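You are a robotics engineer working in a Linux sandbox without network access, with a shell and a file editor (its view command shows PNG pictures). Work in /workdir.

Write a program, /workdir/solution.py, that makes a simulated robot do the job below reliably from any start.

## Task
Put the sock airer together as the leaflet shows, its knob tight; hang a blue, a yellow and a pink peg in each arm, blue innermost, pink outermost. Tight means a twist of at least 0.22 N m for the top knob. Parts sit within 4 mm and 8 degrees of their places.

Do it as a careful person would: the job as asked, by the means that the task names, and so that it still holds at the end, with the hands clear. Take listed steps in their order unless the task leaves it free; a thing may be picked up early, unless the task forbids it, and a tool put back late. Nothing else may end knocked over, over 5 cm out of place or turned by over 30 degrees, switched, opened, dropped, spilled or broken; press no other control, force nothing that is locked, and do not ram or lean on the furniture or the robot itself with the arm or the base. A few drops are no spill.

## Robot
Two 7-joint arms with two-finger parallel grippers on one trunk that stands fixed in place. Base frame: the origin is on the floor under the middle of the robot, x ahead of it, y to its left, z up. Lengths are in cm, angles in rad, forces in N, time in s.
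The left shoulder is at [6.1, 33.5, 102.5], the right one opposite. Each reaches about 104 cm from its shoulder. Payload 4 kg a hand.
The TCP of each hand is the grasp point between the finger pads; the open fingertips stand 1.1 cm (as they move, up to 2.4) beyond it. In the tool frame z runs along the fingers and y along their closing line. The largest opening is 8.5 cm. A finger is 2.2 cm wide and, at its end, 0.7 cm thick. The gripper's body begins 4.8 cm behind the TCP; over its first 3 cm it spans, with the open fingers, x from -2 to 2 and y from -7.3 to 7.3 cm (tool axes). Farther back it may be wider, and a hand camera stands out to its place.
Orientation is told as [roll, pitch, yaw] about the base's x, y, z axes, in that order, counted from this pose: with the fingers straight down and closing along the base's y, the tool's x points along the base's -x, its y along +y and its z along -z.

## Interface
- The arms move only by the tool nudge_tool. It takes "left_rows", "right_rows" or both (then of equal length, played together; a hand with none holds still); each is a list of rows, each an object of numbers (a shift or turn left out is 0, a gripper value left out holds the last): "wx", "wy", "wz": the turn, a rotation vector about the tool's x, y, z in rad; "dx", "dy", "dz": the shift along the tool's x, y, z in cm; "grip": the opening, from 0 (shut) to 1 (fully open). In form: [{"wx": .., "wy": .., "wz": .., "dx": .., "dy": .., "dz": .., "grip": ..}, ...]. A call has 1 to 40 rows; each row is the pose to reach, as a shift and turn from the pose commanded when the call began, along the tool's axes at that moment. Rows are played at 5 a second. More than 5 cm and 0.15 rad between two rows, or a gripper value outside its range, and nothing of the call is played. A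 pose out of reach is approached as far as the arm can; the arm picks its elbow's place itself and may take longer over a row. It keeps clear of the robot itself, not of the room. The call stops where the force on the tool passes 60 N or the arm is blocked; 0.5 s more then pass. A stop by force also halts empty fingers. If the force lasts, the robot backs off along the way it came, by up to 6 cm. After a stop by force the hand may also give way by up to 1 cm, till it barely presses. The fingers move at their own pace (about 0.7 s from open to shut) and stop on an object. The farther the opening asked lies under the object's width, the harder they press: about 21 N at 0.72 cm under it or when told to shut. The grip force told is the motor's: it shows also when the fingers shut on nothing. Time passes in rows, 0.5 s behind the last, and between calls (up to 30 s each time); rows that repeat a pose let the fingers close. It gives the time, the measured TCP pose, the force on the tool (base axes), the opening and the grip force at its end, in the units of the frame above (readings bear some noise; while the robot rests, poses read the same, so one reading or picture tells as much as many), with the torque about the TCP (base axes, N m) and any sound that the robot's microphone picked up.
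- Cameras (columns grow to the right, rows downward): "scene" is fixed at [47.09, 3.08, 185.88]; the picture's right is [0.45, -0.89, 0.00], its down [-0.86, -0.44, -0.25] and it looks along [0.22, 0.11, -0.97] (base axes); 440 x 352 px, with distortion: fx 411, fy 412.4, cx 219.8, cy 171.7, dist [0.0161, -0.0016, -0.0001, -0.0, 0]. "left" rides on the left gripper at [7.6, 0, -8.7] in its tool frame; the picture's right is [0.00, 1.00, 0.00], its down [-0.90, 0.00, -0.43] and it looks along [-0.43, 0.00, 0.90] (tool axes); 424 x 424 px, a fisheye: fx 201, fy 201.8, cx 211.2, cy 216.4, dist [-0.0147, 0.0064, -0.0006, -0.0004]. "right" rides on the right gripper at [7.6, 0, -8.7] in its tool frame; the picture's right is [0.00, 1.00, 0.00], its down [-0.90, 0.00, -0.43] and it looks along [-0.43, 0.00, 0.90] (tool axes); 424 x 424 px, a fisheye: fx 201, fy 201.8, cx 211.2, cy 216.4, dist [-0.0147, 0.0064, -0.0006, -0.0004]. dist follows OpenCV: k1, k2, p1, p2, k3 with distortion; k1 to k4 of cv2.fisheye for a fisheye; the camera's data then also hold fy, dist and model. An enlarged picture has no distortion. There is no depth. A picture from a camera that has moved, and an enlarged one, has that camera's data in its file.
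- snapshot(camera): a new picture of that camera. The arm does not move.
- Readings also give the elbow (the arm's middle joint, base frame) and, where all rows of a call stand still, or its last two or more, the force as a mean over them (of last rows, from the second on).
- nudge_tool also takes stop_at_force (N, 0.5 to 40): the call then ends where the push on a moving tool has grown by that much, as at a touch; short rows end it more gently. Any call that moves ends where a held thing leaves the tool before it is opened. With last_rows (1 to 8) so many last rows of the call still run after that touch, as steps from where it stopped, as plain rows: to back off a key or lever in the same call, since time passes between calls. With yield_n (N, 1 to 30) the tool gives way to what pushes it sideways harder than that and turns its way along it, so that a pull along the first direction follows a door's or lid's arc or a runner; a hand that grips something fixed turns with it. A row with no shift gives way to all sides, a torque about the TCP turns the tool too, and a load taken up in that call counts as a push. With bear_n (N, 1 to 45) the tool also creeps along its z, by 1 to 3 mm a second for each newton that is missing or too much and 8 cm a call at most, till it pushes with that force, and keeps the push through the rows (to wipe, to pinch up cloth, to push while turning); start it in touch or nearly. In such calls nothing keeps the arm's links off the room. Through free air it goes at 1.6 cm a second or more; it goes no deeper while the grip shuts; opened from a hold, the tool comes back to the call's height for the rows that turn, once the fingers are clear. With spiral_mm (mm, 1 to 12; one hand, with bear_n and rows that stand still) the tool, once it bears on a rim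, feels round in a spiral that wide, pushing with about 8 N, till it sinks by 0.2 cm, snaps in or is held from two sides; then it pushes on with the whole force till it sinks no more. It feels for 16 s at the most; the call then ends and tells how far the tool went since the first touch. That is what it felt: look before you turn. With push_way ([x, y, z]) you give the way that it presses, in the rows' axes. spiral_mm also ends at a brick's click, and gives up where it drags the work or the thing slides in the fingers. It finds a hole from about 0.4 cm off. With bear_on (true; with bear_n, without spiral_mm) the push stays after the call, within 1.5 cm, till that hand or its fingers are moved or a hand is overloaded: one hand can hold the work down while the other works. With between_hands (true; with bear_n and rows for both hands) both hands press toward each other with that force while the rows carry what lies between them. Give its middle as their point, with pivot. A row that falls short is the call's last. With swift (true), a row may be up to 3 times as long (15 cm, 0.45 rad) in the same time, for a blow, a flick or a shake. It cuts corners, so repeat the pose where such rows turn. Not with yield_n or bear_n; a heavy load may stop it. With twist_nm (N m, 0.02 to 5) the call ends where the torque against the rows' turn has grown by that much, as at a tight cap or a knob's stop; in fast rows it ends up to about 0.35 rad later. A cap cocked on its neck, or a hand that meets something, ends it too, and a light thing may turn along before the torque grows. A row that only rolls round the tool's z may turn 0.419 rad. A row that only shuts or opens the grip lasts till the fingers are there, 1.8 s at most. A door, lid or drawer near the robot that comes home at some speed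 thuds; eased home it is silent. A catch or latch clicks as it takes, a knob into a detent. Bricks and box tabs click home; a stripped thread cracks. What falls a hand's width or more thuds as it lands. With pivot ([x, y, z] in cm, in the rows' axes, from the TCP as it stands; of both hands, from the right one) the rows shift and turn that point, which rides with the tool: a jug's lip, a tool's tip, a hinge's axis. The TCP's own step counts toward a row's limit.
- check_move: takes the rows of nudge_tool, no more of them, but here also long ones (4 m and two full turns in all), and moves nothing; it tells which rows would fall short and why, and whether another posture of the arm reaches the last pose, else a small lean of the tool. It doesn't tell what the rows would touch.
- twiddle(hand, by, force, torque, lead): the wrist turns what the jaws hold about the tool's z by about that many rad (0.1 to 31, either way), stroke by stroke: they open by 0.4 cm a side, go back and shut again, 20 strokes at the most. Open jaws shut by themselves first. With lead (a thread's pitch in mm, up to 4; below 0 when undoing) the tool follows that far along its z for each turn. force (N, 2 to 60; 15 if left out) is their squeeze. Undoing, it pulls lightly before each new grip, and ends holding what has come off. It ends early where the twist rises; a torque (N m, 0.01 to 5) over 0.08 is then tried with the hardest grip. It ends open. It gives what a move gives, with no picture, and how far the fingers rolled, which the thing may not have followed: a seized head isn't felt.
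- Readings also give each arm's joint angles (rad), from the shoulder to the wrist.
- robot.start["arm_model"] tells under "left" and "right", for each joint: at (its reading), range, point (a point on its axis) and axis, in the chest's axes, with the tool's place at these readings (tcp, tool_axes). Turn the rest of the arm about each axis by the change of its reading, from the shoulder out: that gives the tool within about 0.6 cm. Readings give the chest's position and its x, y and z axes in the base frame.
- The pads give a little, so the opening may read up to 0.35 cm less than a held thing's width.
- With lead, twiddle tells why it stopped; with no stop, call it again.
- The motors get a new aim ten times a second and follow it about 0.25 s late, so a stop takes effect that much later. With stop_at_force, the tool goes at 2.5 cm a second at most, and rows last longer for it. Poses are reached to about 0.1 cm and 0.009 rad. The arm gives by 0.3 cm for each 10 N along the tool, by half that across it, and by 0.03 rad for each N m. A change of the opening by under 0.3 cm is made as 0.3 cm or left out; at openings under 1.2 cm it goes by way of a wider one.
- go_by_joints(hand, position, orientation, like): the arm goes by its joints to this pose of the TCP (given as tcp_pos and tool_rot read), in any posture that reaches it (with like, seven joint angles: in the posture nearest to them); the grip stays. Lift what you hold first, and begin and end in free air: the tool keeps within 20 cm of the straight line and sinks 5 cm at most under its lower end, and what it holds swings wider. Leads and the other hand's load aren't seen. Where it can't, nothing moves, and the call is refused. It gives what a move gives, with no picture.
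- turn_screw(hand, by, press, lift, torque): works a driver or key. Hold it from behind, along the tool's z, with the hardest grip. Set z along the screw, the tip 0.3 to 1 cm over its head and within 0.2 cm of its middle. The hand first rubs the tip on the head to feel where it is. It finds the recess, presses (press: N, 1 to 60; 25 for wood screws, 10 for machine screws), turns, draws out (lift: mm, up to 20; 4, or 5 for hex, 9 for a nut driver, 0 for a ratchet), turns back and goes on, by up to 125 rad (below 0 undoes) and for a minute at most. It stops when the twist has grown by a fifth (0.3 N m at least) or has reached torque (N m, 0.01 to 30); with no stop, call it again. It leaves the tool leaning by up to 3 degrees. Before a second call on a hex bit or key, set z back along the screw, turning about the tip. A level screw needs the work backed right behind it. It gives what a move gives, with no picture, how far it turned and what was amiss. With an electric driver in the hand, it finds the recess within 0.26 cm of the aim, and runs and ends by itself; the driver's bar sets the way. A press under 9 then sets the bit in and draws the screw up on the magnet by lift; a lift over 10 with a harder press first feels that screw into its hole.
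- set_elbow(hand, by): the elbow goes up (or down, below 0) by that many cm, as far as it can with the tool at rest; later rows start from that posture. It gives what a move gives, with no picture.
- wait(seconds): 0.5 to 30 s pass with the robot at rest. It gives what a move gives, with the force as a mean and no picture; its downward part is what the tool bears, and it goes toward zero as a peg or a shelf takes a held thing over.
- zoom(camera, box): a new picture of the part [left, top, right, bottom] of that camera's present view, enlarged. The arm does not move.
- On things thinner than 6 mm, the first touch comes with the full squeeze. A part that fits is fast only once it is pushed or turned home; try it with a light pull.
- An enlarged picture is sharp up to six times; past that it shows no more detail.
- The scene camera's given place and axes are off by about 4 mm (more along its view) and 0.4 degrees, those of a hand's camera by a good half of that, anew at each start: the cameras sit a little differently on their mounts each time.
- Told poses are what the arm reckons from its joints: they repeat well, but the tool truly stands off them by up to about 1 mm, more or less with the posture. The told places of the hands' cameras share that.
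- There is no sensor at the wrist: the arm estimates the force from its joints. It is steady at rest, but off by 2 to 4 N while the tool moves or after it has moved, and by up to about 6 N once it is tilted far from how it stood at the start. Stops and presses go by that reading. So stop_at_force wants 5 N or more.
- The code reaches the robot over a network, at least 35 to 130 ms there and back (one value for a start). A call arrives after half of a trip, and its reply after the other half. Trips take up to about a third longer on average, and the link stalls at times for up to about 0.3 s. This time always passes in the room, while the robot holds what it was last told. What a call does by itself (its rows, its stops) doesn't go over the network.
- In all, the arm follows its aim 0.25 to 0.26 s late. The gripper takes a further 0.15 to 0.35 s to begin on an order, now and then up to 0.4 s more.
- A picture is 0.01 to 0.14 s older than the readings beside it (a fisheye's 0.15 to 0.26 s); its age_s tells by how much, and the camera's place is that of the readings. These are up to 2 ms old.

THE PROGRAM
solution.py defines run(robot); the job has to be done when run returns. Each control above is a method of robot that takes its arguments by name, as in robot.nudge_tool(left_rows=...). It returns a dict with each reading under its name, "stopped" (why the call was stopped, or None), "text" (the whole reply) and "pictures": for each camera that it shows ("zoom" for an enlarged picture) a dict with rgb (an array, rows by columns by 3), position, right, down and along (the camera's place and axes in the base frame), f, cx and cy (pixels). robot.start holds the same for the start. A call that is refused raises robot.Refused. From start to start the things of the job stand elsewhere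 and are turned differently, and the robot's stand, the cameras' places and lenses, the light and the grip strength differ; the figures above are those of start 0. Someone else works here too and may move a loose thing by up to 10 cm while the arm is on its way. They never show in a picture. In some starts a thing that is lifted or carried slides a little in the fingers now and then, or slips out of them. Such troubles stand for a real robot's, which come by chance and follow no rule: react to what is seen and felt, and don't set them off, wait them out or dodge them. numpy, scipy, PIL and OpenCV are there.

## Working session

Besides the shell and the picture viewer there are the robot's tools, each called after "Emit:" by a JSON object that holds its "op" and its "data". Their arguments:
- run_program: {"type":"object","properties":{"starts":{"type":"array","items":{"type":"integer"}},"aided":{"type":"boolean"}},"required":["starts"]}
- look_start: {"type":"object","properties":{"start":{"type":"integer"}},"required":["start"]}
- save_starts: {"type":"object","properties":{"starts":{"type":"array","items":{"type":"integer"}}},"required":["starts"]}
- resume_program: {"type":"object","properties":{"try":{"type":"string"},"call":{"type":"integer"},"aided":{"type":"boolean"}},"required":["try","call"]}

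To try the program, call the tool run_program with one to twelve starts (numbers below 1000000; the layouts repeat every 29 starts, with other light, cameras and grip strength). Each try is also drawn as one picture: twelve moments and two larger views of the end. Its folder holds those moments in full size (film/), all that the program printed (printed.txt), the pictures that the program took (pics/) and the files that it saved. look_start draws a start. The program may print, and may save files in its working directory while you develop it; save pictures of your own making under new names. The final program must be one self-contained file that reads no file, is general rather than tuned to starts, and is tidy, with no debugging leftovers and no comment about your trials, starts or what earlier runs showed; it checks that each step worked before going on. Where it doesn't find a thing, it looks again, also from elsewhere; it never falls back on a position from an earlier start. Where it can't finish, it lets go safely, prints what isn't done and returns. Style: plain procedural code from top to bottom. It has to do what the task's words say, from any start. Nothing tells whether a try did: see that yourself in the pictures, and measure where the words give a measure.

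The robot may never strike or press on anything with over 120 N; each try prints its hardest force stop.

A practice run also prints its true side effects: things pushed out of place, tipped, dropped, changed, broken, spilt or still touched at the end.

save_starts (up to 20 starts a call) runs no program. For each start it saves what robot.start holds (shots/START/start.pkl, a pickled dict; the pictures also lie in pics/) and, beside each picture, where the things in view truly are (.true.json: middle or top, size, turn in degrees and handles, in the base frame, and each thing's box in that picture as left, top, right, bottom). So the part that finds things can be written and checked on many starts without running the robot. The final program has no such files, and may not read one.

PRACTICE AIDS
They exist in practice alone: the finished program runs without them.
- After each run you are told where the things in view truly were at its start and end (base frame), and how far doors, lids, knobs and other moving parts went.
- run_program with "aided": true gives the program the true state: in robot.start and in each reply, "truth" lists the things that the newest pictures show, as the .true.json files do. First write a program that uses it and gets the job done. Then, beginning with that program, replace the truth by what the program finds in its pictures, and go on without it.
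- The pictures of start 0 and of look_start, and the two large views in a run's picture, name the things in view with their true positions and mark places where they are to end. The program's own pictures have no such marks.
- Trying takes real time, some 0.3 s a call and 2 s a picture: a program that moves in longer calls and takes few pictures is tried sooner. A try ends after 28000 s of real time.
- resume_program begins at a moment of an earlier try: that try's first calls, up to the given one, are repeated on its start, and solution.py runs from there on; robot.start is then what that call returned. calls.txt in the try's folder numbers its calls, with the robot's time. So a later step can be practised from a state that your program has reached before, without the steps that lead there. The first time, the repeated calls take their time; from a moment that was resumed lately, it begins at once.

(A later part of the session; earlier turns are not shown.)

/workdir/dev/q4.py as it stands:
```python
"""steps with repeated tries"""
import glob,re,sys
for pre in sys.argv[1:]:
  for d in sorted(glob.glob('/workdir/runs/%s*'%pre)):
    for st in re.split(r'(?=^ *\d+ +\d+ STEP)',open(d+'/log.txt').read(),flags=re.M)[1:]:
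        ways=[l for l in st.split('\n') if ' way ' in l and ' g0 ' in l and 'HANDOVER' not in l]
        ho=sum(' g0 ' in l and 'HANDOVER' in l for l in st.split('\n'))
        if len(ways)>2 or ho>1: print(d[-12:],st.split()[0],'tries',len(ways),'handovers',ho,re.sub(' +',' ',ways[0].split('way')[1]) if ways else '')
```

Emit:
{"op": "run_program", "data": {"starts": [334,335,336,337,338,339,340,341,342,343,344,345]}}

```text
start 334: the program ran to its end; ended at 1598 s after 899 calls; force stops 0; side effects: none; picture: runs/054_start334/film.png
truly, at the start (base frame, cm): airer foot middle [76.2, 23.2, 74.6], turned 135.0 degrees; square post middle [85.2, 46.4, 81.8], turned -95.0 degrees; square hub middle [86.6, -0.7, 74.0], turned 3.0 degrees; slotted arm middle [75.0, 43.1, 73.4], turned -2.0 degrees; slotted arm middle [71.8, 55.8, 73.8], turned -13.0 degrees; slotted arm middle [70.1, -7.2, 74.7], turned 86.0 degrees; slotted arm middle [81.5, -19.7, 73.4], turned -174.0 degrees; pink airer peg middle [63.9, 63.7, 75.9], turned -95.0 degrees; blue airer peg middle [63.5, 59.5, 75.9], turned -95.0 degrees; yellow airer peg middle [63.2, 55.3, 75.9], turned -95.0 degrees; yellow airer peg middle [62.8, 51.1, 75.9], turned -95.0 degrees; pink airer peg middle [62.5, 47.0, 75.9], turned -95.0 degrees; blue airer peg middle [62.2, 42.8, 75.9], turned -95.0 degrees; yellow airer peg middle [64.5, 2.3, 75.9], turned -93.0 degrees; pink airer peg middle [64.3, -1.9, 75.9], turned -93.0 degrees; blue airer peg middle [64.1, -6.1, 75.9], turned -93.0 degrees
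truly, at the end (base frame, cm): airer foot middle [66.5, 22.1, 74.6], turned 102.0 degrees; square post middle [66.5, 22.1, 83.1], turned -168.0 degrees; square hub middle [66.5, 22.1, 88.8], turned 10.0 degrees; slotted arm middle [74.4, 23.4, 89.3], turned 9.0 degrees; slotted arm middle [67.8, 14.2, 89.3], turned -80.0 degrees; slotted arm middle [65.2, 30.0, 89.3], turned 98.0 degrees; slotted arm middle [58.5, 20.8, 89.3], turned -170.0 degrees; pink airer peg middle [64.5, 35.1, 89.1], turned -81.0 degrees; blue airer peg middle [60.4, 21.1, 89.1], turned -170.0 degrees; yellow airer peg middle [76.1, 23.7, 89.2], turned -170.0 degrees; yellow airer peg middle [65.0, 31.7, 89.1], turned 99.0 degrees; pink airer peg middle [53.4, 19.9, 89.1], turned -171.0 degrees; blue airer peg middle [65.5, 28.3, 89.1], turned 99.0 degrees; yellow airer peg middle [56.9, 20.5, 89.2], turned 10.0 degrees; pink airer peg middle [68.7, 9.1, 89.1], turned -80.0 degrees; blue airer peg middle [72.6, 23.1, 89.1], turned 10.0 degrees
Trying again: the arm left the right hand.
Trying again: the arm left the right hand.
Trying again: the pink peg left the left hand.
The sock airer is complete.

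start 335: the program ran to its end; ended at 1452 s after 820 calls; force stops 0; side effects: none; picture: runs/054_start335/film.png
truly, at the start (base frame, cm): airer foot middle [76.3, 10.9, 74.6], turned -148.0 degrees; square post middle [81.2, 41.5, 81.8], turned -88.0 degrees; square hub middle [80.2, -12.0, 74.0], turned -83.0 degrees; slotted arm middle [69.6, 33.5, 73.0], turned -148.0 degrees; slotted arm middle [68.5, 54.1, 74.2], turned 105.0 degrees; slotted arm middle [62.5, -23.6, 74.0], turned 95.0 degrees; slotted arm middle [70.3, -14.7, 74.7], turned -93.0 degrees; pink airer peg middle [58.0, 56.3, 75.9], turned -88.0 degrees; blue airer peg middle [58.2, 52.1, 75.9], turned -88.0 degrees; yellow airer peg middle [58.3, 47.9, 75.9], turned -88.0 degrees; yellow airer peg middle [58.4, 43.7, 75.9], turned -88.0 degrees; pink airer peg middle [58.5, 39.5, 75.9], turned -88.0 degrees; blue airer peg middle [58.7, 35.3, 75.9], turned -88.0 degrees; yellow airer peg middle [57.8, -6.2, 75.9], turned -93.0 degrees; pink airer peg middle [57.6, -10.4, 75.9], turned -93.0 degrees; blue airer peg middle [57.3, -14.6, 75.9], turned -93.0 degrees
truly, at the end (base frame, cm): airer foot middle [67.0, 16.4, 74.6], turned -151.0 degrees; square post middle [67.0, 16.4, 83.1], turned -61.0 degrees; square hub middle [67.0, 16.4, 88.8], turned -62.0 degrees; slotted arm middle [59.9, 12.6, 89.3], turned -152.0 degrees; slotted arm middle [74.1, 20.2, 89.3], turned 28.0 degrees; slotted arm middle [63.3, 23.5, 89.3], turned 117.0 degrees; slotted arm middle [70.7, 9.3, 89.3], turned -62.0 degrees; pink airer peg middle [61.0, 28.2, 89.1], turned 118.0 degrees; blue airer peg middle [72.5, 19.3, 89.1], turned -152.0 degrees; yellow airer peg middle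 [62.6, 25.0, 89.1], turned 117.0 degrees; yellow airer peg middle [58.5, 11.8, 89.1], turned -152.0 degrees; pink airer peg middle [73.1, 4.7, 89.1], turned -63.0 degrees; blue airer peg middle [64.2, 21.9, 89.1], turned 117.0 degrees; yellow airer peg middle [75.6, 20.9, 89.1], turned 28.0 degrees; pink airer peg middle [55.4, 10.2, 89.1], turned 28.0 degrees; blue airer peg middle [69.9, 10.9, 89.1], turned -63.0 degrees
Trying again: the foot is not where it was.
Trying again: the blue peg left the left hand.
The sock airer is complete.

start 336: the program ran to its end; ended at 1312 s after 699 calls; force stops 0; side effects: none; picture: runs/054_start336/film.png
truly, at the start (base frame, cm): airer foot middle [65.1, 19.0, 74.6], turned -49.0 degrees; square post middle [85.0, 46.1, 81.8], turned -81.0 degrees; square hub middle [80.6, -8.0, 74.0], turned -81.0 degrees; slotted arm middle [68.7, 51.3, 74.7], turned -81.0 degrees; slotted arm middle [74.2, 52.2, 74.7], turned -81.0 degrees; slotted arm middle [65.4, -11.1, 74.7], turned -91.0 degrees; slotted arm middle [71.1, -24.9, 73.3], turned -40.0 degrees; pink airer peg middle [60.1, 57.7, 75.9], turned -81.0 degrees; blue airer peg middle [60.8, 53.5, 75.9], turned -81.0 degrees; yellow airer peg middle [61.5, 49.4, 75.9], turned -81.0 degrees; yellow airer peg middle [62.1, 45.2, 75.9], turned -81.0 degrees; pink airer peg middle [62.8, 41.1, 75.9], turned -81.0 degrees; blue airer peg middle [63.5, 37.0, 75.9], turned -81.0 degrees; yellow airer peg middle [58.0, -3.3, 75.9], turned -91.0 degrees; pink airer peg middle [58.0, -7.5, 75.9], turned -91.0 degrees; blue airer peg middle [57.9, -11.7, 75.9], turned -91.0 degrees
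truly, at the end (base frame, cm): airer foot middle [65.1, 19.0, 74.6], turned -49.0 degrees; square post middle [65.1, 19.0, 83.1], turned -139.0 degrees; square hub middle [65.1, 19.0, 88.8], turned -49.0 degrees; slotted arm middle [59.9, 25.1, 89.3], turned 131.0 degrees; slotted arm middle [59.1, 13.7, 89.3], turned -139.0 degrees; slotted arm middle [71.2, 24.3, 89.3], turned 41.0 degrees; slotted arm middle [70.4, 12.9, 89.3], turned -49.0 degrees; pink airer peg middle [55.2, 10.3, 89.2], turned -139.0 degrees; blue airer peg middle [61.1, 23.7, 89.1], turned 130.0 degrees; yellow airer peg middle [57.9, 12.6, 89.1], turned -139.0 degrees; yellow airer peg middle [58.8, 26.4, 89.1], turned 131.0 degrees; pink airer peg middle [56.5, 29.1, 89.1], turned -49.0 degrees; blue airer peg middle [60.5, 14.9, 89.1], turned 41.0 degrees; yellow airer peg middle [71.5, 11.7, 89.1], turned -50.0 degrees; pink airer peg middle [75.1, 27.6, 89.1], turned 41.0 degrees; blue airer peg middle [69.2, 14.3, 89.1], turned -49.0 degrees
The sock airer is complete.

start 337: the program ran to its end; ended at 1373 s after 728 calls; force stops 0; side effects: none; picture: runs/054_start337/film.png
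truly, at the start (base frame, cm): airer foot middle [70.3, 12.1, 74.6], turned 38.0 degrees; square post middle [79.8, 38.8, 81.8], turned -95.0 degrees; square hub middle [80.9, -12.8, 74.0], turned -83.0 degrees; slotted arm middle [72.8, 50.4, 74.7], turned 127.0 degrees; slotted arm middle [69.2, 31.1, 72.9], turned 18.0 degrees; slotted arm middle [66.2, -26.4, 72.9], turned 92.0 degrees; slotted arm middle [74.8, -25.2, 73.4], turned -86.0 degrees; pink airer peg middle [58.5, 56.1, 75.9], turned -95.0 degrees; blue airer peg middle [58.2, 52.0, 75.9], turned -95.0 degrees; yellow airer peg middle [57.8, 47.8, 75.9], turned -95.0 degrees; yellow airer peg middle [57.5, 43.6, 75.9], turned -95.0 degrees; pink airer peg middle [57.1, 39.4, 75.9], turned -95.0 degrees; blue airer peg middle [56.8, 35.2, 75.9], turned -95.0 degrees; yellow airer peg middle [58.4, -7.3, 75.9], turned -93.0 degrees; pink airer peg middle [58.3, -11.5, 75.9], turned -93.0 degrees; blue airer peg middle [58.1, -15.7, 75.9], turned -93.0 degrees
truly, at the end (base frame, cm): airer foot middle [62.9, 13.6, 74.6], turned -4.0 degrees; square post middle [62.9, 13.6, 83.2], turned -94.0 degrees; square hub middle [62.9, 13.6, 88.8], turned -95.0 degrees; slotted arm middle [54.9, 14.3, 89.3], turned 175.0 degrees; slotted arm middle [63.7, 21.5, 89.3], turned 84.0 degrees; slotted arm middle [70.9, 12.8, 89.3], turned -6.0 degrees; slotted arm middle [62.2, 5.6, 89.3], turned -95.0 degrees; pink airer peg middle [64.3, 26.7, 89.2], turned 85.0 degrees; blue airer peg middle [63.6, 19.7, 89.1], turned 84.0 degrees; yellow airer peg middle [72.6, 12.6, 89.1], turned 175.0 degrees; yellow airer peg middle [63.9, 23.2, 89.2], turned 85.0 degrees; pink airer peg middle [49.8, 14.7, 89.1],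 turned 175.0 degrees; blue airer peg middle [56.8, 14.1, 89.1], turned 174.0 degrees; yellow airer peg middle [53.3, 14.4, 89.1], turned -5.0 degrees; pink airer peg middle [76.1, 12.3, 89.1], turned -6.0 degrees; blue airer peg middle [69.1, 12.9, 89.1], turned -5.0 degrees
The sock airer is complete.

start 338: the program ran to its end; ended at 1355 s after 688 calls; force stops 0; side effects: none; picture: runs/054_start338/film.png
truly, at the start (base frame, cm): airer foot middle [44.7, 53.9, 74.6], turned -75.0 degrees; square post middle [36.2, 77.7, 81.8], turned -45.0 degrees; square hub middle [74.0, 41.1, 74.0], turned -37.0 degrees; slotted arm middle [20.0, 72.3, 74.7], turned -45.0 degrees; slotted arm middle [23.8, 76.3, 74.7], turned -45.0 degrees; slotted arm middle [55.8, 16.7, 73.4], turned 135.0 degrees; slotted arm middle [74.3, 29.1, 74.6], turned 155.0 degrees; pink airer peg middle [9.2, 72.4, 75.9], turned -45.0 degrees; blue airer peg middle [12.2, 69.5, 75.9], turned -45.0 degrees; yellow airer peg middle [15.2, 66.5, 75.9], turned -45.0 degrees; yellow airer peg middle [18.2, 63.6, 75.9], turned -45.0 degrees; pink airer peg middle [21.2, 60.6, 75.9], turned -45.0 degrees; blue airer peg middle [24.1, 57.7, 75.9], turned -45.0 degrees; yellow airer peg middle [54.3, 28.9, 75.9], turned -47.0 degrees; pink airer peg middle [57.2, 25.8, 75.9], turned -47.0 degrees; blue airer peg middle [60.1, 22.7, 75.9], turned -47.0 degrees
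truly, at the end (base frame, cm): airer foot middle [49.8, 53.6, 74.6], turned -106.0 degrees; square post middle [49.8, 53.6, 83.2], turned -106.0 degrees; square hub middle [49.8, 53.6, 88.8], turned -17.0 degrees; slotted arm middle [52.2, 61.3, 89.3], turned 73.0 degrees; slotted arm middle [47.5, 45.9, 89.3], turned -107.0 degrees; slotted arm middle [57.5, 51.3, 89.3], turned -17.0 degrees; slotted arm middle [42.2, 56.0, 89.3], turned 163.0 degrees; pink airer peg middle [46.1, 41.0, 89.1], turned -106.0 degrees; blue airer peg middle [55.8, 51.8, 89.1], turned 164.0 degrees; yellow airer peg middle [52.7, 62.9, 89.1], turned -107.0 degrees; yellow airer peg middle [59.2, 50.8, 89.1], turned 163.0 degrees; pink airer peg middle [37.2, 57.6, 89.2], turned 163.0 degrees; blue airer peg middle [44.0, 55.5, 89.1], turned 163.0 degrees; yellow airer peg middle [47.1, 44.3, 89.1], turned 73.0 degrees; pink airer peg middle [53.8, 66.2, 89.1], turned 74.0 degrees; blue airer peg middle [51.7, 59.5, 89.1], turned 72.0 degrees
The sock airer is complete.

start 339: the program ran to its end; ended at 1297 s after 705 calls; force stops 0; side effects: none; picture: runs/054_start339/film.png
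truly, at the start (base frame, cm): airer foot middle [77.8, 24.1, 74.6], turned -133.0 degrees; square post middle [85.4, 46.7, 81.8], turned -93.0 degrees; square hub middle [81.7, -0.7, 74.0], turned -86.0 degrees; slotted arm middle [75.8, 54.3, 73.4], turned 157.0 degrees; slotted arm middle [79.5, 65.8, 72.9], turned -16.0 degrees; slotted arm middle [70.0, -4.8, 74.7], turned -94.0 degrees; slotted arm middle [75.5, -19.1, 73.4], turned -179.0 degrees; pink airer peg middle [63.5, 63.2, 75.9], turned -93.0 degrees; blue airer peg middle [63.3, 59.0, 75.9], turned -93.0 degrees; yellow airer peg middle [63.1, 54.9, 75.9], turned -93.0 degrees; yellow airer peg middle [62.9, 50.7, 75.9], turned -93.0 degrees; pink airer peg middle [62.7, 46.5, 75.9], turned -93.0 degrees; blue airer peg middle [62.5, 42.3, 75.9], turned -93.0 degrees; yellow airer peg middle [63.0, 3.4, 75.9], turned -94.0 degrees; pink airer peg middle [62.8, -0.8, 75.9], turned -94.0 degrees; blue airer peg middle [62.5, -5.0, 75.9], turned -94.0 degrees
truly, at the end (base frame, cm): airer foot middle [65.5, 22.5, 74.6], turned -169.0 degrees; square post middle [65.5, 22.5, 83.1], turned -169.0 degrees; square hub middle [65.5, 22.5, 88.8], turned -81.0 degrees; slotted arm middle [64.3, 30.4, 89.3], turned 99.0 degrees; slotted arm middle [73.4, 23.7, 89.3], turned 9.0 degrees; slotted arm middle [66.8, 14.5, 89.3], turned -81.0 degrees; slotted arm middle [57.6, 21.2, 89.3], turned -171.0 degrees; pink airer peg middle [52.4, 20.3, 89.2], turned -171.0 degrees; blue airer peg middle [59.4, 21.5, 89.1], turned -171.0 degrees; yellow airer peg middle [75.1, 24.0, 89.1], turned -171.0 degrees; yellow airer peg middle [64.0, 32.1, 89.1], turned 99.0 degrees; pink airer peg middle [67.7, 9.4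, 89.2], turned -81.0 degrees; blue airer peg middle [64.6, 28.6, 89.1], turned 99.0 degrees; yellow airer peg middle [55.9, 20.9, 89.2], turned 9.0 degrees; pink airer peg middle [63.5, 35.5, 89.1], turned -81.0 degrees; blue airer peg middle [71.7, 23.4, 89.1], turned 9.0 degrees
The sock airer is complete.

start 340: the program ran to its end; ended at 1908 s after 1096 calls; force stops 0; side effects: none; picture: runs/054_start340/film.png
truly, at the start (base frame, cm): airer foot middle [73.1, 11.3, 74.6], turned 175.0 degrees; square post middle [79.2, 40.8, 81.8], turned -90.0 degrees; square hub middle [80.2, -10.5, 74.0], turned -76.0 degrees; slotted arm middle [69.2, 45.5, 74.7], turned 168.0 degrees; slotted arm middle [68.6, 31.7, 73.0], turned -57.0 degrees; slotted arm middle [68.7, -26.2, 73.4], turned -15.0 degrees; slotted arm middle [70.7, -14.4, 74.7], turned -86.0 degrees; pink airer peg middle [56.6, 56.5, 75.9], turned -90.0 degrees; blue airer peg middle [56.6, 52.3, 75.9], turned -90.0 degrees; yellow airer peg middle [56.5, 48.1, 75.9], turned -90.0 degrees; yellow airer peg middle [56.5, 43.9, 75.9], turned -90.0 degrees; pink airer peg middle [56.5, 39.7, 75.9], turned -90.0 degrees; blue airer peg middle [56.5, 35.5, 75.9], turned -90.0 degrees; yellow airer peg middle [57.2, -7.5, 75.9], turned -86.0 degrees; pink airer peg middle [57.5, -11.7, 75.9], turned -86.0 degrees; blue airer peg middle [57.8, -15.9, 75.9], turned -86.0 degrees
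truly, at the end (base frame, cm): airer foot middle [64.1, 18.2, 74.6], turned -137.0 degrees; square post middle [64.2, 18.2, 83.2], turned -47.0 degrees; square hub middle [64.2, 18.2, 88.8], turned -47.0 degrees; slotted arm middle [58.3, 12.7, 89.3], turned -137.0 degrees; slotted arm middle [69.5, 12.2, 89.3], turned -49.0 degrees; slotted arm middle [70.1, 23.6, 89.3], turned 42.0 degrees; slotted arm middle [58.6, 24.0, 89.3], turned 134.0 degrees; pink airer peg middle [55.1, 27.7, 89.1], turned 134.0 degrees; blue airer peg middle [60.0, 22.7, 89.1], turned 134.0 degrees; yellow airer peg middle [57.5, 25.2, 89.1], turned 134.0 degrees; yellow airer peg middle [71.4, 24.7, 89.1], turned 43.0 degrees; pink airer peg middle [74.0, 27.1, 89.1], turned -138.0 degrees; blue airer peg middle [59.6, 14.0, 89.1], turned -138.0 degrees; yellow airer peg middle [70.6, 10.9, 89.1], turned -50.0 degrees; pink airer peg middle [72.9, 8.3, 89.1], turned -49.0 degrees; blue airer peg middle [68.4, 13.6, 89.2], turned -49.0 degrees
Trying again: the arm left the left hand.
Trying again: the right hand did not get where it was sent.
Trying again: the pink peg is not in its place.
Trying again: the pink peg is not in its place.
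Trying again: the pink peg is not in its place.
The sock airer is complete.

start 341: the program ran to its end; ended at 1435 s after 779 calls; force stops 0; side effects: none; picture: runs/054_start341/film.png
truly, at the start (base frame, cm): airer foot middle [72.7, 9.7, 74.6], turned 133.0 degrees; square post middle [81.4, 41.6, 81.8], turned -84.0 degrees; square hub middle [80.0, -10.4, 74.0], turned -76.0 degrees; slotted arm middle [63.6, 45.9, 74.7], turned 82.0 degrees; slotted arm middle [71.0, 48.4, 74.7], turned -84.0 degrees; slotted arm middle [65.1, -14.7, 74.7], turned -86.0 degrees; slotted arm middle [71.2, -26.3, 73.1], turned -92.0 degrees; pink airer peg middle [57.3, 54.7, 75.9], turned -84.0 degrees; blue airer peg middle [57.7, 50.6, 75.9], turned -84.0 degrees; yellow airer peg middle [58.1, 46.4, 75.9], turned -84.0 degrees; yellow airer peg middle [58.5, 42.2, 75.9], turned -84.0 degrees; pink airer peg middle [59.0, 38.0, 75.9], turned -84.0 degrees; blue airer peg middle [59.4, 33.8, 75.9], turned -84.0 degrees; yellow airer peg middle [57.1, -7.5, 75.9], turned -86.0 degrees; pink airer peg middle [57.4, -11.7, 75.9], turned -86.0 degrees; blue airer peg middle [57.7, -15.9, 75.9], turned -86.0 degrees
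truly, at the end (base frame, cm): airer foot middle [63.0, 13.4, 74.6], turned 95.0 degrees; square post middle [62.9, 13.4, 83.1], turned -85.0 degrees; square hub middle [63.0, 13.4, 88.8], turned -86.0 degrees; slotted arm middle [62.5, 21.4, 89.3], turned 93.0 degrees; slotted arm middle [54.9, 12.9, 89.3], turned -176.0 degrees; slotted arm middle [63.6, 5.4, 89.3], turned -85.0 degrees; slotted arm middle [71.0, 13.8, 89.3], turned 3.0 degrees; pink airer peg middle [49.8, 12.5, 89.1], turned -177.0 degrees; blue airer peg middle [56.8, 13.0, 89.1], turned -177.0 degrees; yellow airer peg middle [72.7, 13.9, 89.2], turned -177.0 degrees; yellow airer peg middle [53.3, 12.7, 89.1], turned -176.0 degrees; pink airer peg middle [62.2, 26.6, 89.1], turned 93.0 degrees; blue airer peg middle [62.6, 19.5, 89.1], turned 95.0 degrees; yellow airer peg middle [62.4, 23.1, 89.1], turned -86.0 degrees; pink airer peg middle [76.2, 14.1, 89.1], turned 3.0 degrees; blue airer peg middle [69.1, 13.7, 89.1], turned 3.0 degrees
Trying again: the knob is not where it was.
The sock airer is complete.

start 342: the program ran to its end; ended at 1499 s after 768 calls; force stops 0; side effects: none; picture: runs/054_start342/film.png
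truly, at the start (base frame, cm): airer foot middle [63.3, 13.4, 74.6], turned 101.0 degrees; square post middle [78.9, 36.8, 81.8], turned -99.0 degrees; square hub middle [81.0, -13.1, 74.0], turned -81.0 degrees; slotted arm middle [60.3, 38.5, 74.3], turned 93.0 degrees; slotted arm middle [66.1, 58.0, 73.3], turned 71.0 degrees; slotted arm middle [65.7, -16.1, 74.7], turned -91.0 degrees; slotted arm middle [72.0, -21.5, 74.3], turned -94.0 degrees; pink airer peg middle [58.8, 55.5, 75.9], turned -99.0 degrees; blue airer peg middle [58.2, 51.3, 75.9], turned -99.0 degrees; yellow airer peg middle [57.5, 47.2, 75.9], turned -99.0 degrees; yellow airer peg middle [56.9, 43.0, 75.9], turned -99.0 degrees; pink airer peg middle [56.3, 38.9, 75.9], turned -99.0 degrees; blue airer peg middle [55.7, 34.7, 75.9], turned -99.0 degrees; yellow airer peg middle [58.3, -8.2, 75.9], turned -91.0 degrees; pink airer peg middle [58.3, -12.4, 75.9], turned -91.0 degrees; blue airer peg middle [58.2, -16.6, 75.9], turned -91.0 degrees
truly, at the end (base frame, cm): airer foot middle [63.3, 13.4, 74.6], turned 101.0 degrees; square post middle [63.3, 13.4, 83.1], turned -79.0 degrees; square hub middle [63.3, 13.4, 88.8], turned -80.0 degrees; slotted arm middle [62.0, 21.3, 89.3], turned 99.0 degrees; slotted arm middle [71.2, 14.8, 89.3], turned 10.0 degrees; slotted arm middle [64.7, 5.5, 89.3], turned -80.0 degrees; slotted arm middle [55.4, 12.0, 89.3], turned -169.0 degrees; pink airer peg middle [61.2, 26.5, 89.1], turned 100.0 degrees; blue airer peg middle [62.3, 19.5, 89.1], turned 99.0 degrees; yellow airer peg middle [53.7, 11.6, 89.2], turned -170.0 degrees; yellow airer peg middle [61.7, 23.0, 89.1], turned 99.0 degrees; pink airer peg middle [50.3, 11.0, 89.2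], turned -169.0 degrees; blue airer peg middle [57.2, 12.3, 89.1], turned -170.0 degrees; yellow airer peg middle [72.9, 15.1, 89.1], turned 10.0 degrees; pink airer peg middle [76.3, 15.7, 89.2], turned 10.0 degrees; blue airer peg middle [69.4, 14.5, 89.1], turned 10.0 degrees
The sock airer is complete.

start 343: the program ran to its end; ended at 1384 s after 734 calls; force stops 0; side effects: none; picture: runs/054_start343/film.png
truly, at the start (base frame, cm): airer foot middle [70.9, 17.3, 74.6], turned 157.0 degrees; square post middle [81.6, 41.0, 81.8], turned -90.0 degrees; square hub middle [80.8, -12.5, 74.0], turned -80.0 degrees; slotted arm middle [66.4, 48.8, 74.7], turned -90.0 degrees; slotted arm middle [71.6, 44.9, 74.7], turned 88.0 degrees; slotted arm middle [65.6, -15.7, 74.7], turned -90.0 degrees; slotted arm middle [71.2, -18.5, 74.7], turned 81.0 degrees; pink airer peg middle [58.9, 56.5, 75.9], turned -90.0 degrees; blue airer peg middle [58.9, 52.3, 75.9], turned -90.0 degrees; yellow airer peg middle [58.9, 48.1, 75.9], turned -90.0 degrees; yellow airer peg middle [58.9, 43.9, 75.9], turned -90.0 degrees; pink airer peg middle [58.9, 39.7, 75.9], turned -90.0 degrees; blue airer peg middle [58.8, 35.5, 75.9], turned -90.0 degrees; yellow airer peg middle [58.1, -8.0, 75.9], turned -90.0 degrees; pink airer peg middle [58.1, -12.2, 75.9], turned -90.0 degrees; blue airer peg middle [58.1, -16.4, 75.9], turned -90.0 degrees
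truly, at the end (base frame, cm): airer foot middle [61.9, 13.9, 74.6], turned -180.0 degrees; square post middle [61.9, 13.9, 83.1], turned -90.0 degrees; square hub middle [61.9, 13.9, 88.8], turned -91.0 degrees; slotted arm middle [62.1, 21.9, 89.3], turned 88.0 degrees; slotted arm middle [53.9, 14.1, 89.3], turned 178.0 degrees; slotted arm middle [61.9, 5.8, 89.3], turned -90.0 degrees; slotted arm middle [69.9, 13.7, 89.3], turned -1.0 degrees; pink airer peg middle [62.3, 27.1, 89.1], turned 89.0 degrees; blue airer peg middle [62.1, 20.1, 89.1], turned 88.0 degrees; yellow airer peg middle [71.6, 13.6, 89.1], turned 179.0 degrees; yellow airer peg middle [62.2, 23.6, 89.1], turned 89.0 degrees; pink airer peg middle [48.7, 14.2, 89.2], turned 178.0 degrees; blue airer peg middle [55.7, 14.1, 89.2], turned 178.0 degrees; yellow airer peg middle [52.2, 14.1, 89.2], turned -2.0 degrees; pink airer peg middle [75.1, 13.6, 89.1], turned -1.0 degrees; blue airer peg middle [68.1, 13.7, 89.1], turned -1.0 degrees
The sock airer is complete.

start 344: the program ran to its end; ended at 1741 s after 966 calls; force stops 0; side effects: none; picture: runs/054_start344/film.png
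truly, at the start (base frame, cm): airer foot middle [68.8, 15.5, 74.6], turned 45.0 degrees; square post middle [80.6, 44.1, 81.8], turned -89.0 degrees; square hub middle [80.8, -7.5, 74.0], turned -80.0 degrees; slotted arm middle [64.9, 36.2, 73.0], turned -81.0 degrees; slotted arm middle [70.8, 51.8, 74.7], turned -89.0 degrees; slotted arm middle [65.3, -16.7, 74.1], turned -63.0 degrees; slotted arm middle [73.1, -19.5, 74.5], turned 98.0 degrees; pink airer peg middle [57.8, 59.4, 75.9], turned -89.0 degrees; blue airer peg middle [57.8, 55.2, 75.9], turned -89.0 degrees; yellow airer peg middle [57.9, 51.0, 75.9], turned -89.0 degrees; yellow airer peg middle [57.9, 46.8, 75.9], turned -89.0 degrees; pink airer peg middle [57.9, 42.6, 75.9], turned -89.0 degrees; blue airer peg middle [58.0, 38.4, 75.9], turned -89.0 degrees; yellow airer peg middle [58.1, -3.0, 75.9], turned -90.0 degrees; pink airer peg middle [58.1, -7.2, 75.9], turned -90.0 degrees; blue airer peg middle [58.1, -11.4, 75.9], turned -90.0 degrees
truly, at the end (base frame, cm): airer foot middle [68.8, 15.5, 74.6], turned 46.0 degrees; square post middle [68.8, 15.5, 83.1], turned -135.0 degrees; square hub middle [68.8, 15.5, 88.8], turned -45.0 degrees; slotted arm middle [74.5, 21.1, 89.3], turned 45.0 degrees; slotted arm middle [63.1, 21.2, 89.3], turned 134.0 degrees; slotted arm middle [74.5, 9.8, 89.3], turned -44.0 degrees; slotted arm middle [63.1, 9.8, 89.3], turned -135.0 degrees; pink airer peg middle [59.5, 25.0, 89.1], turned 135.0 degrees; blue airer peg middle [64.4, 19.9, 89.2], turned 134.0 degrees; yellow airer peg middle [61.9, 22.4, 89.1], turned 134.0 degrees; yellow airer peg middle [75.7, 22.3, 89.2], turned 45.0 degrees; pink airer peg middle [78.2, 24.8, 89.2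], turned 45.0 degrees; blue airer peg middle [64.4, 11.1, 89.1], turned -135.0 degrees; yellow airer peg middle [61.9, 8.6, 89.1], turned 45.0 degrees; pink airer peg middle [59.5, 6.1, 89.1], turned 45.0 degrees; blue airer peg middle [73.2, 11.1, 89.1], turned -44.0 degrees
Trying again: the yellow peg is not in its place.
Trying again: the yellow peg is not in its place.
The sock airer is complete.

start 345: the program ran to its end; ended at 1544 s after 856 calls; force stops 0; side effects: none; picture: runs/054_start345/film.png
truly, at the start (base frame, cm): airer foot middle [48.2, 50.9, 74.6], turned -179.0 degrees; square post middle [41.6, 78.4, 81.8], turned -49.0 degrees; square hub middle [76.6, 44.7, 74.0], turned -35.0 degrees; slotted arm middle [24.9, 84.0, 74.1], turned -99.0 degrees; slotted arm middle [38.8, 70.7, 73.4], turned 38.0 degrees; slotted arm middle [68.1, 31.7, 74.7], turned -45.0 degrees; slotted arm middle [72.0, 35.6, 74.7], turned -45.0 degrees; pink airer peg middle [14.3, 75.4, 75.9], turned -49.0 degrees; blue airer peg middle [17.0, 72.2, 75.9], turned -49.0 degrees; yellow airer peg middle [19.7, 69.0, 75.9], turned -49.0 degrees; yellow airer peg middle [22.5, 65.8, 75.9], turned -49.0 degrees; pink airer peg middle [25.2, 62.6, 75.9], turned -49.0 degrees; blue airer peg middle [28.0, 59.4, 75.9], turned -49.0 degrees; yellow airer peg middle [57.4, 31.9, 75.9], turned -45.0 degrees; pink airer peg middle [60.3, 28.9, 75.9], turned -45.0 degrees; blue airer peg middle [63.3, 25.9, 75.9], turned -45.0 degrees
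truly, at the end (base frame, cm): airer foot middle [53.8, 56.2, 74.6], turned 163.0 degrees; square post middle [53.8, 56.2, 83.1], turned -107.0 degrees; square hub middle [53.8, 56.2, 88.8], turned -18.0 degrees; slotted arm middle [46.2, 58.7, 89.3], turned 162.0 degrees; slotted arm middle [61.5, 53.7, 89.3], turned -18.0 degrees; slotted arm middle [51.4, 48.5, 89.3], turned -108.0 degrees; slotted arm middle [56.4, 63.8, 89.3], turned 71.0 degrees; pink airer peg middle [58.0, 68.6, 89.1], turned -109.0 degrees; blue airer peg middle [51.9, 50.3, 89.1], turned -109.0 degrees; yellow airer peg middle [63.1, 53.2, 89.1], turned 162.0 degrees; yellow airer peg middle [50.8, 47.0, 89.1], turned -108.0 degrees; pink airer peg middle [66.4, 52.1, 89.1], turned 162.0 degrees; blue airer peg middle [59.8, 54.3, 89.1], turned -18.0 degrees; yellow airer peg middle [44.6, 59.2, 89.1], turned -18.0 degrees; pink airer peg middle [49.8, 43.6, 89.1], turned 72.0 degrees; blue airer peg middle [48.0, 58.1, 89.1], turned -18.0 degrees
Trying again: the arm left the left hand.
Trying again: the blue peg left the left hand.
The sock airer is complete.
```

```bash
cd /workdir; rm -rf runs/054*/pics; grep -H "TAMP" runs/054*/log.txt | cut -c15- | tr -s ' ' | sed 's/\/log.txt//' | tr '\n' ';'; echo; python dev/q4.py 054 | cut -c1-170; for r in 340 344; do echo == $r; grep "PRINT" runs/054_start$r/log.txt | tr -s ' '; done
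```

```text
334: 806 1452 TAMP 0.14;337: 725 1362 TAMP 0.12;340:1094 1901 TAMP 0.04;341: 776 1426 TAMP 0.14;344: 560 1119 TAMP 2.71;344: 622 1209 TAMP 2.26;344: 687 1307 TAMP -0.09;344: 964 1732 TAMP 0.18;
054_start334 223 tries 3 handovers 0  arm left cost 3.0 g0 at [-3.8 0.07 2.22] z [-0.42 -0.01 -0.91] y [-0. 1. -0.01] hold 1.3
054_start334 282 tries 0 handovers 2 
054_start340 301 tries 1 handovers 2  arm left cost 2.5 g0 at [-4.37 0.02 1.42] z [ 0.5 -0. -0.87] y [ 0. 1. -0.] hold 0.3
054_start340 970 tries 2 handovers 3  pink peg right cost 3.5 g0 at [-1.4 -0.01 1.03] z [ 0.71 -0. -0.7 ] y [ 0. -1. 0.] hold 0.4
054_start344 204 tries 1 handovers 2  arm right cost 3.4 g0 at [-3.48 -0.01 1.87] z [-0.49 0. -0.87] y [0. 1. 0.] hold 0.5
054_start345 252 tries 1 handovers 2  arm left cost 1.5 g0 at [-5.65 0.01 2.36] z [ 0.25 -0. -0.97] y [ 0. 1. -0.] hold 1.5
054_start345 527 tries 1 handovers 2  blue peg left cost 0.3 g0 at [-0.06 -0.01 1.37] z [-0.01 0. -1. ] y [0. 1. 0.] hold 0.3
== 340
 175 323 PRINT Trying again: the arm left the left hand.
 272 488 PRINT Trying again: the right hand did not get where it was sent.
 838 1550 PRINT Trying again: the pink peg is not in its place.
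 871 1579 PRINT Trying again: the pink peg is not in its place.
 909 1615 PRINT Trying again: the pink peg is not in its place.
1096 1908 PRINT The sock airer is complete.
== 344
 560 1119 PRINT Trying again: the yellow peg is not in its place.
 622 1209 PRINT Trying again: the yellow peg is not in its place.
 966 1741 PRINT The sock airer is complete.
```

```bash
cd /workdir; dev/lg 054_start340 795 975 150 | cut -d' ' -f2,4- | head -62; echo; dev/lg 054_start344 498 690 150 | grep -v "moved in\| host \| load " | cut -d' ' -f2,4- | head -70
```

```text
797 v201 host left q0.43 e2.6 arm#17 [69.86 23.26 89.3] y43.6 t0.1
798 v202 load left q0.61 e3.2 pink peg#13 [73.87 32.23 94.88] y43.8 t0.4
801 v203 load left q0.60 e3.1 pink peg#13 [73.63 26.85 94.94] y43.6 t0.3
805 press None left [0.06 0.01 5.06] F [-0.2 1.6 3.3] off seat [0.02 -0.05 4.]
806 v204 load left q0.64 e3.4 pink peg#13 [73.66 26.81 93.1] y43.6 t0.4
807 press None left [0.05 -0.01 5.61] F [-1.7 0.4 5.] off seat [0.1 -0.06 3.96]
808 v205 load left q0.61 e3.1 pink peg#13 [73.77 26.78 93.09] y43.4 t0.7
810 press None left [0.11 0.08 5.6] F [-0.5 -0.7 5.4] off seat [0.36 0.15 3.97]
811 v206 load left q0.62 e3.1 pink peg#13 [73.99 26.94 93.08] y43.6 t1.0
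814 press None left [0.4 0.2 5.67] F [-1.4 -1.5 7.1] off seat [0.82 0.11 3.97]
815 v207 load left q0.61 e3.0 pink peg#13 [74.55 27.05 93.07] y43.8 t2.6
818 press None left [0.46 0.47 5.31] F [-1.3 0. 5.8] off seat [1.08 0.89 3.62]
819 v208 load left q0.56 e2.4 pink peg#13 [75.14 27.8 92.77] y44.8 t7.6
821 press None left [0.35 -0.33 2.42] F [-2.9 -2.2 5.6] off seat [1.08 0.13 0.45]
822 v209 load left q0.38 e0.4 pink peg#13 [75.46 27.3 89.93] y45.2 t14.5
822 moved in hand [-0.17 -0. -0.18] [0.01 -4.07 -0.] op 1.4
824 press None left [0.75 0.59 2.07] F [0.6 0.5 1.4] off seat [2.02 0.92 0.02]
825 v210 load left q0.43 e0.8 pink peg#13 [76.33 27.91 89.24] y45.8 t13.9
827 press None left [0.72 0.53 2.23] F [1.6 2.7 1.4] off seat [1.91 0.9 -0.03]
828 v211 load left q0.42 e0.8 pink peg#13 [76.21 28.12 89.18] y45.7 t15.1
829 ! nudge_tool left None thud [74.52, 26.88, 93.18] F [0.1, 1.2, 1.2] M [-0.1, 0.21, -0.02]
831 v212 host left q0.66 e12.1 arm#17 [69.99 23.36 89.29] y42.0 t0.1
832 v213 seated left q0.07 e-1.6 pink peg#13 [73.81 26.9 89.3] y43.4 t7.5
832 rise inf
836 v214 host left q0.74 e13.1 arm#17 [70.07 23.49 89.3] y42.1 t0.1
837 v215 host left q0.75 e13.8 arm#17 [70.07 23.49 89.3] y42.1 t0.1
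838 v216 seated left q0.09 e-1.5 pink peg#13 [73.96 27. 90.45] y44.2 t14.4
838 rise inf
838 PRINT Trying again: the pink peg is not in its place.
866 survey s217 scene cpu 12 missing []
866 STEP 21 pink peg 2 real 3403 cpu 321
869 v218 host left q0.70 e14.7 arm#17 [70.07 23.49 89.3] y42.2 t0.2
870 v219 host left q0.69 e14.4 arm#17 [70.06 23.5 89.3] y42.1 t0.2
871 v220 seated left q0.09 e-1.5 pink peg#13 [73.94 26.98 89.85] y42.0 t2.3
871 rise inf
871 PRINT Trying again: the pink peg is not in its place.
901 survey s221 scene cpu 11 missing []
901 STEP 22 pink peg 2 real 3460 cpu 336
907 v222 host left q0.45 e3.6 arm#17 [70. 23.37 89.3] y41.8 t0.1
908 v223 host left q0.47 e4.8 arm#17 [69.99 23.37 89.29] y41.7 t0.1
909 v224 seated left q0.04 e-1.4 pink peg#13 [73.86 26.82 88.57] y41.6 t0.2
909 rise inf
909 PRINT Trying again: the pink peg is not in its place.
938 survey s225 scene cpu 16 missing []
938 STEP 23 pink peg 2 real 3522 cpu 355
938 way pink peg left cost 2.0 g7 at [-0.51 0. 1.36] z [0.26 0. -0.97] y [-0. -1. -0.] hold 0.3
942 v226 loose left q0.66 e2.3 pink peg#16 [57.46 -11.68 75.9] y-86.1 t0.1
946 press None left [0.09 0.01 -0.02] F [0.6 0.6 1.3] 
947 v227 loose left q0.65 e2.6 pink peg#16 [57.52 -11.76 75.9] y-85.9 t0.1
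951 v228 load left q0.45 e1.1 pink peg#16 [57.5 -11.7 78.73] y-85.7 t0.4
951 way pink peg left cost 2.0 g0 at [-0.5 0.01 1.26] z [0.25 0. -0.97] y [0. -1. -0.] hold 0.2
954 v229 host left q0.75 e11.7 arm#19 [69.38 12.17 89.31] y-49.2 t0.2
956 v230 load left q0.61 e2.5 pink peg#16 [68.34 8.91 94.8] y-44.7 t0.5
960 v231 load left q0.57 e2.1 pink peg#16 [72.75 8.26 94.86] y-49.0 t0.3
962 press None left [0.1 -0.05 4.56] F [0.1 0. 2.2] off seat [0.11 -0.06 3.48]
963 v232 load left q0.43 e0.9 pink peg#16 [72.92 8.15 92.6] y-49.1 t1.1
965 press None left [0.01 -0.06 1.29] F [2.3 -2.4 3.] off seat [0.12 -0.1 -0.37]
966 v233 load left q0.38 e0.5 pink peg#16 [73.1 7.9 88.71] y-49.1 t4.7
966 moved in hand [0.06 0.02 0.07] [-0.01 3.52 0.] op 1.4
969 v234 host left q0.78 e15.7 arm#19 [69.43 12.15 89.3] y-49.0 t0.3
970 v235 seated left q0.69 e2.6 pink peg#16 [72.83 8.21 89.27] y-49.8 t1.4
970 rise 0.18

505 press None left [-0.04 0.17 4.96] F [-0.9 3.4 2.3] off seat [-0.01 0.19 3.9]
507 press None left [0.11 -0.17 4.28] F [0.3 2.6 2.3] off seat [0.1 0.02 2.45]
510 press None left [-0.02 0.09 4.23] F [0.2 2.3 3.3] off seat [-0.08 0.29 2.38]
514 press None left [-0.03 -0.01 4.44] F [0.5 2.8 2.6] off seat [0.07 0.27 2.38]
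518 press None left [0.03 0.1 4.45] F [0.7 2.6 3.1] off seat [-0.1 0.19 2.3]
523 press None left [0.15 -0.3 1.74] F [2.4 2.8 3.7] off seat [0.23 -0.1 -0.62]
528 v139 seated left q0.75 e4.0 yellow peg#9 [62.07 22.26 91.94] y134.5 t4.3
528 rise 2.81
534 v142 seated left q0.61 e2.7 yellow peg#9 [62.01 22.22 91.88] y135.1 t4.5
534 rise 2.76
537 press None left [0.02 0.14 4.33] F [-0.7 2.6 0.1] 
543 SHORT left [61.69 22.53 100.16] [61.93 22.33 97.39] angle 0.00 [0.24 0.68 0.12 1.12 -0.07 1.35 0.12] [62.58 1.35 0.98 0.06] clock: 1085.9 le
548 press None left [-0.09 0.35 4.28] F [0.5 2.5 1.2] 
554 SHORT left [61.79 22.53 100.16] [61.99 22.35 97.1] angle 0.00 [0.23 0.68 0.1 1.12 -0.07 1.35 0.12] [62.67 1.35 0.98 0.07] clock: 1108.5 left
559 press None left [-0.05 0.3 4.2] F [-0.3 2.7 2.6] 
560 TAMP 2.71
560 PRINT Trying again: the yellow peg is not in its place.
588 survey s143 scene cpu 12 missing []
588 STEP 13 yellow peg 4 real 2450 cpu 177
594 v146 seated left q0.63 e2.8 yellow peg#9 [62.12 22.26 91.73] y134.8 t4.5
594 rise 2.59
599 press None left [0.03 0.34 4.19] F [-2.4 2. 1.2] 
605 SHORT left [61.88 22.6 100.04] [62.11 22.33 97.22] angle 0.00 [0.22 0.68 0.07 1.11 -0.04 1.35 0.12] [62.76 1.35 0.98 0.08] clock: 1174.1 lef
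610 press None left [0.06 0.36 3.96] F [-2.9 1. 1.8] 
616 SHORT left [61.89 22.56 99.83] [62.19 22.29 96.68] angle 0.01 [0.22 0.69 0.06 1.11 -0.04 1.35 0.12] [62.72 1.35 0.97 0.08] clock: 1197.5 lef
621 press None left [-0.09 0.32 3.75] F [1.2 3.3 0.7] 
622 TAMP 2.26
622 PRINT Trying again: the yellow peg is not in its place.
652 survey s147 scene cpu 13 missing []
652 STEP 14 yellow peg 4 real 2648 cpu 193
660 v150 seated left q0.63 e2.8 yellow peg#9 [62.15 22.38 91.21] y133.8 t5.2
660 rise 2.07
665 press None left [0.02 0.35 3.79] F [-0.1 1.8 2.4] 
671 SHORT left [62. 22.65 99.8] [62.22 22.42 96.54] angle 0.00 [0.2 0.69 0.02 1.11 -0.01 1.35 0.12] [62.72 1.35 0.97 0.1] clock: 1270.2 left_tcp
674 press None left [-0.12 0.32 3.37] F [0.3 1.2 3.5] 
680 SHORT left [61.9 22.63 99.38] [62.34 22.22 94.26] angle 0.01 [0.2 0.7 0.02 1.17 -0.01 1.27 0.11] [61.68 1.27 0.96 0.1] clock: 1291.4 left_tc
686 press None left [-0. 0.21 1.4] F [-0.2 0.7 0.3] 
687 TAMP -0.09
687 STEP 15 yellow peg 3 real 2813 cpu 195
687 way yellow peg left cost 0.8 g9 at [0. 0. 1.26] z [0. 0. -1.] y [-0. -1. -0.] hold 0.2
```

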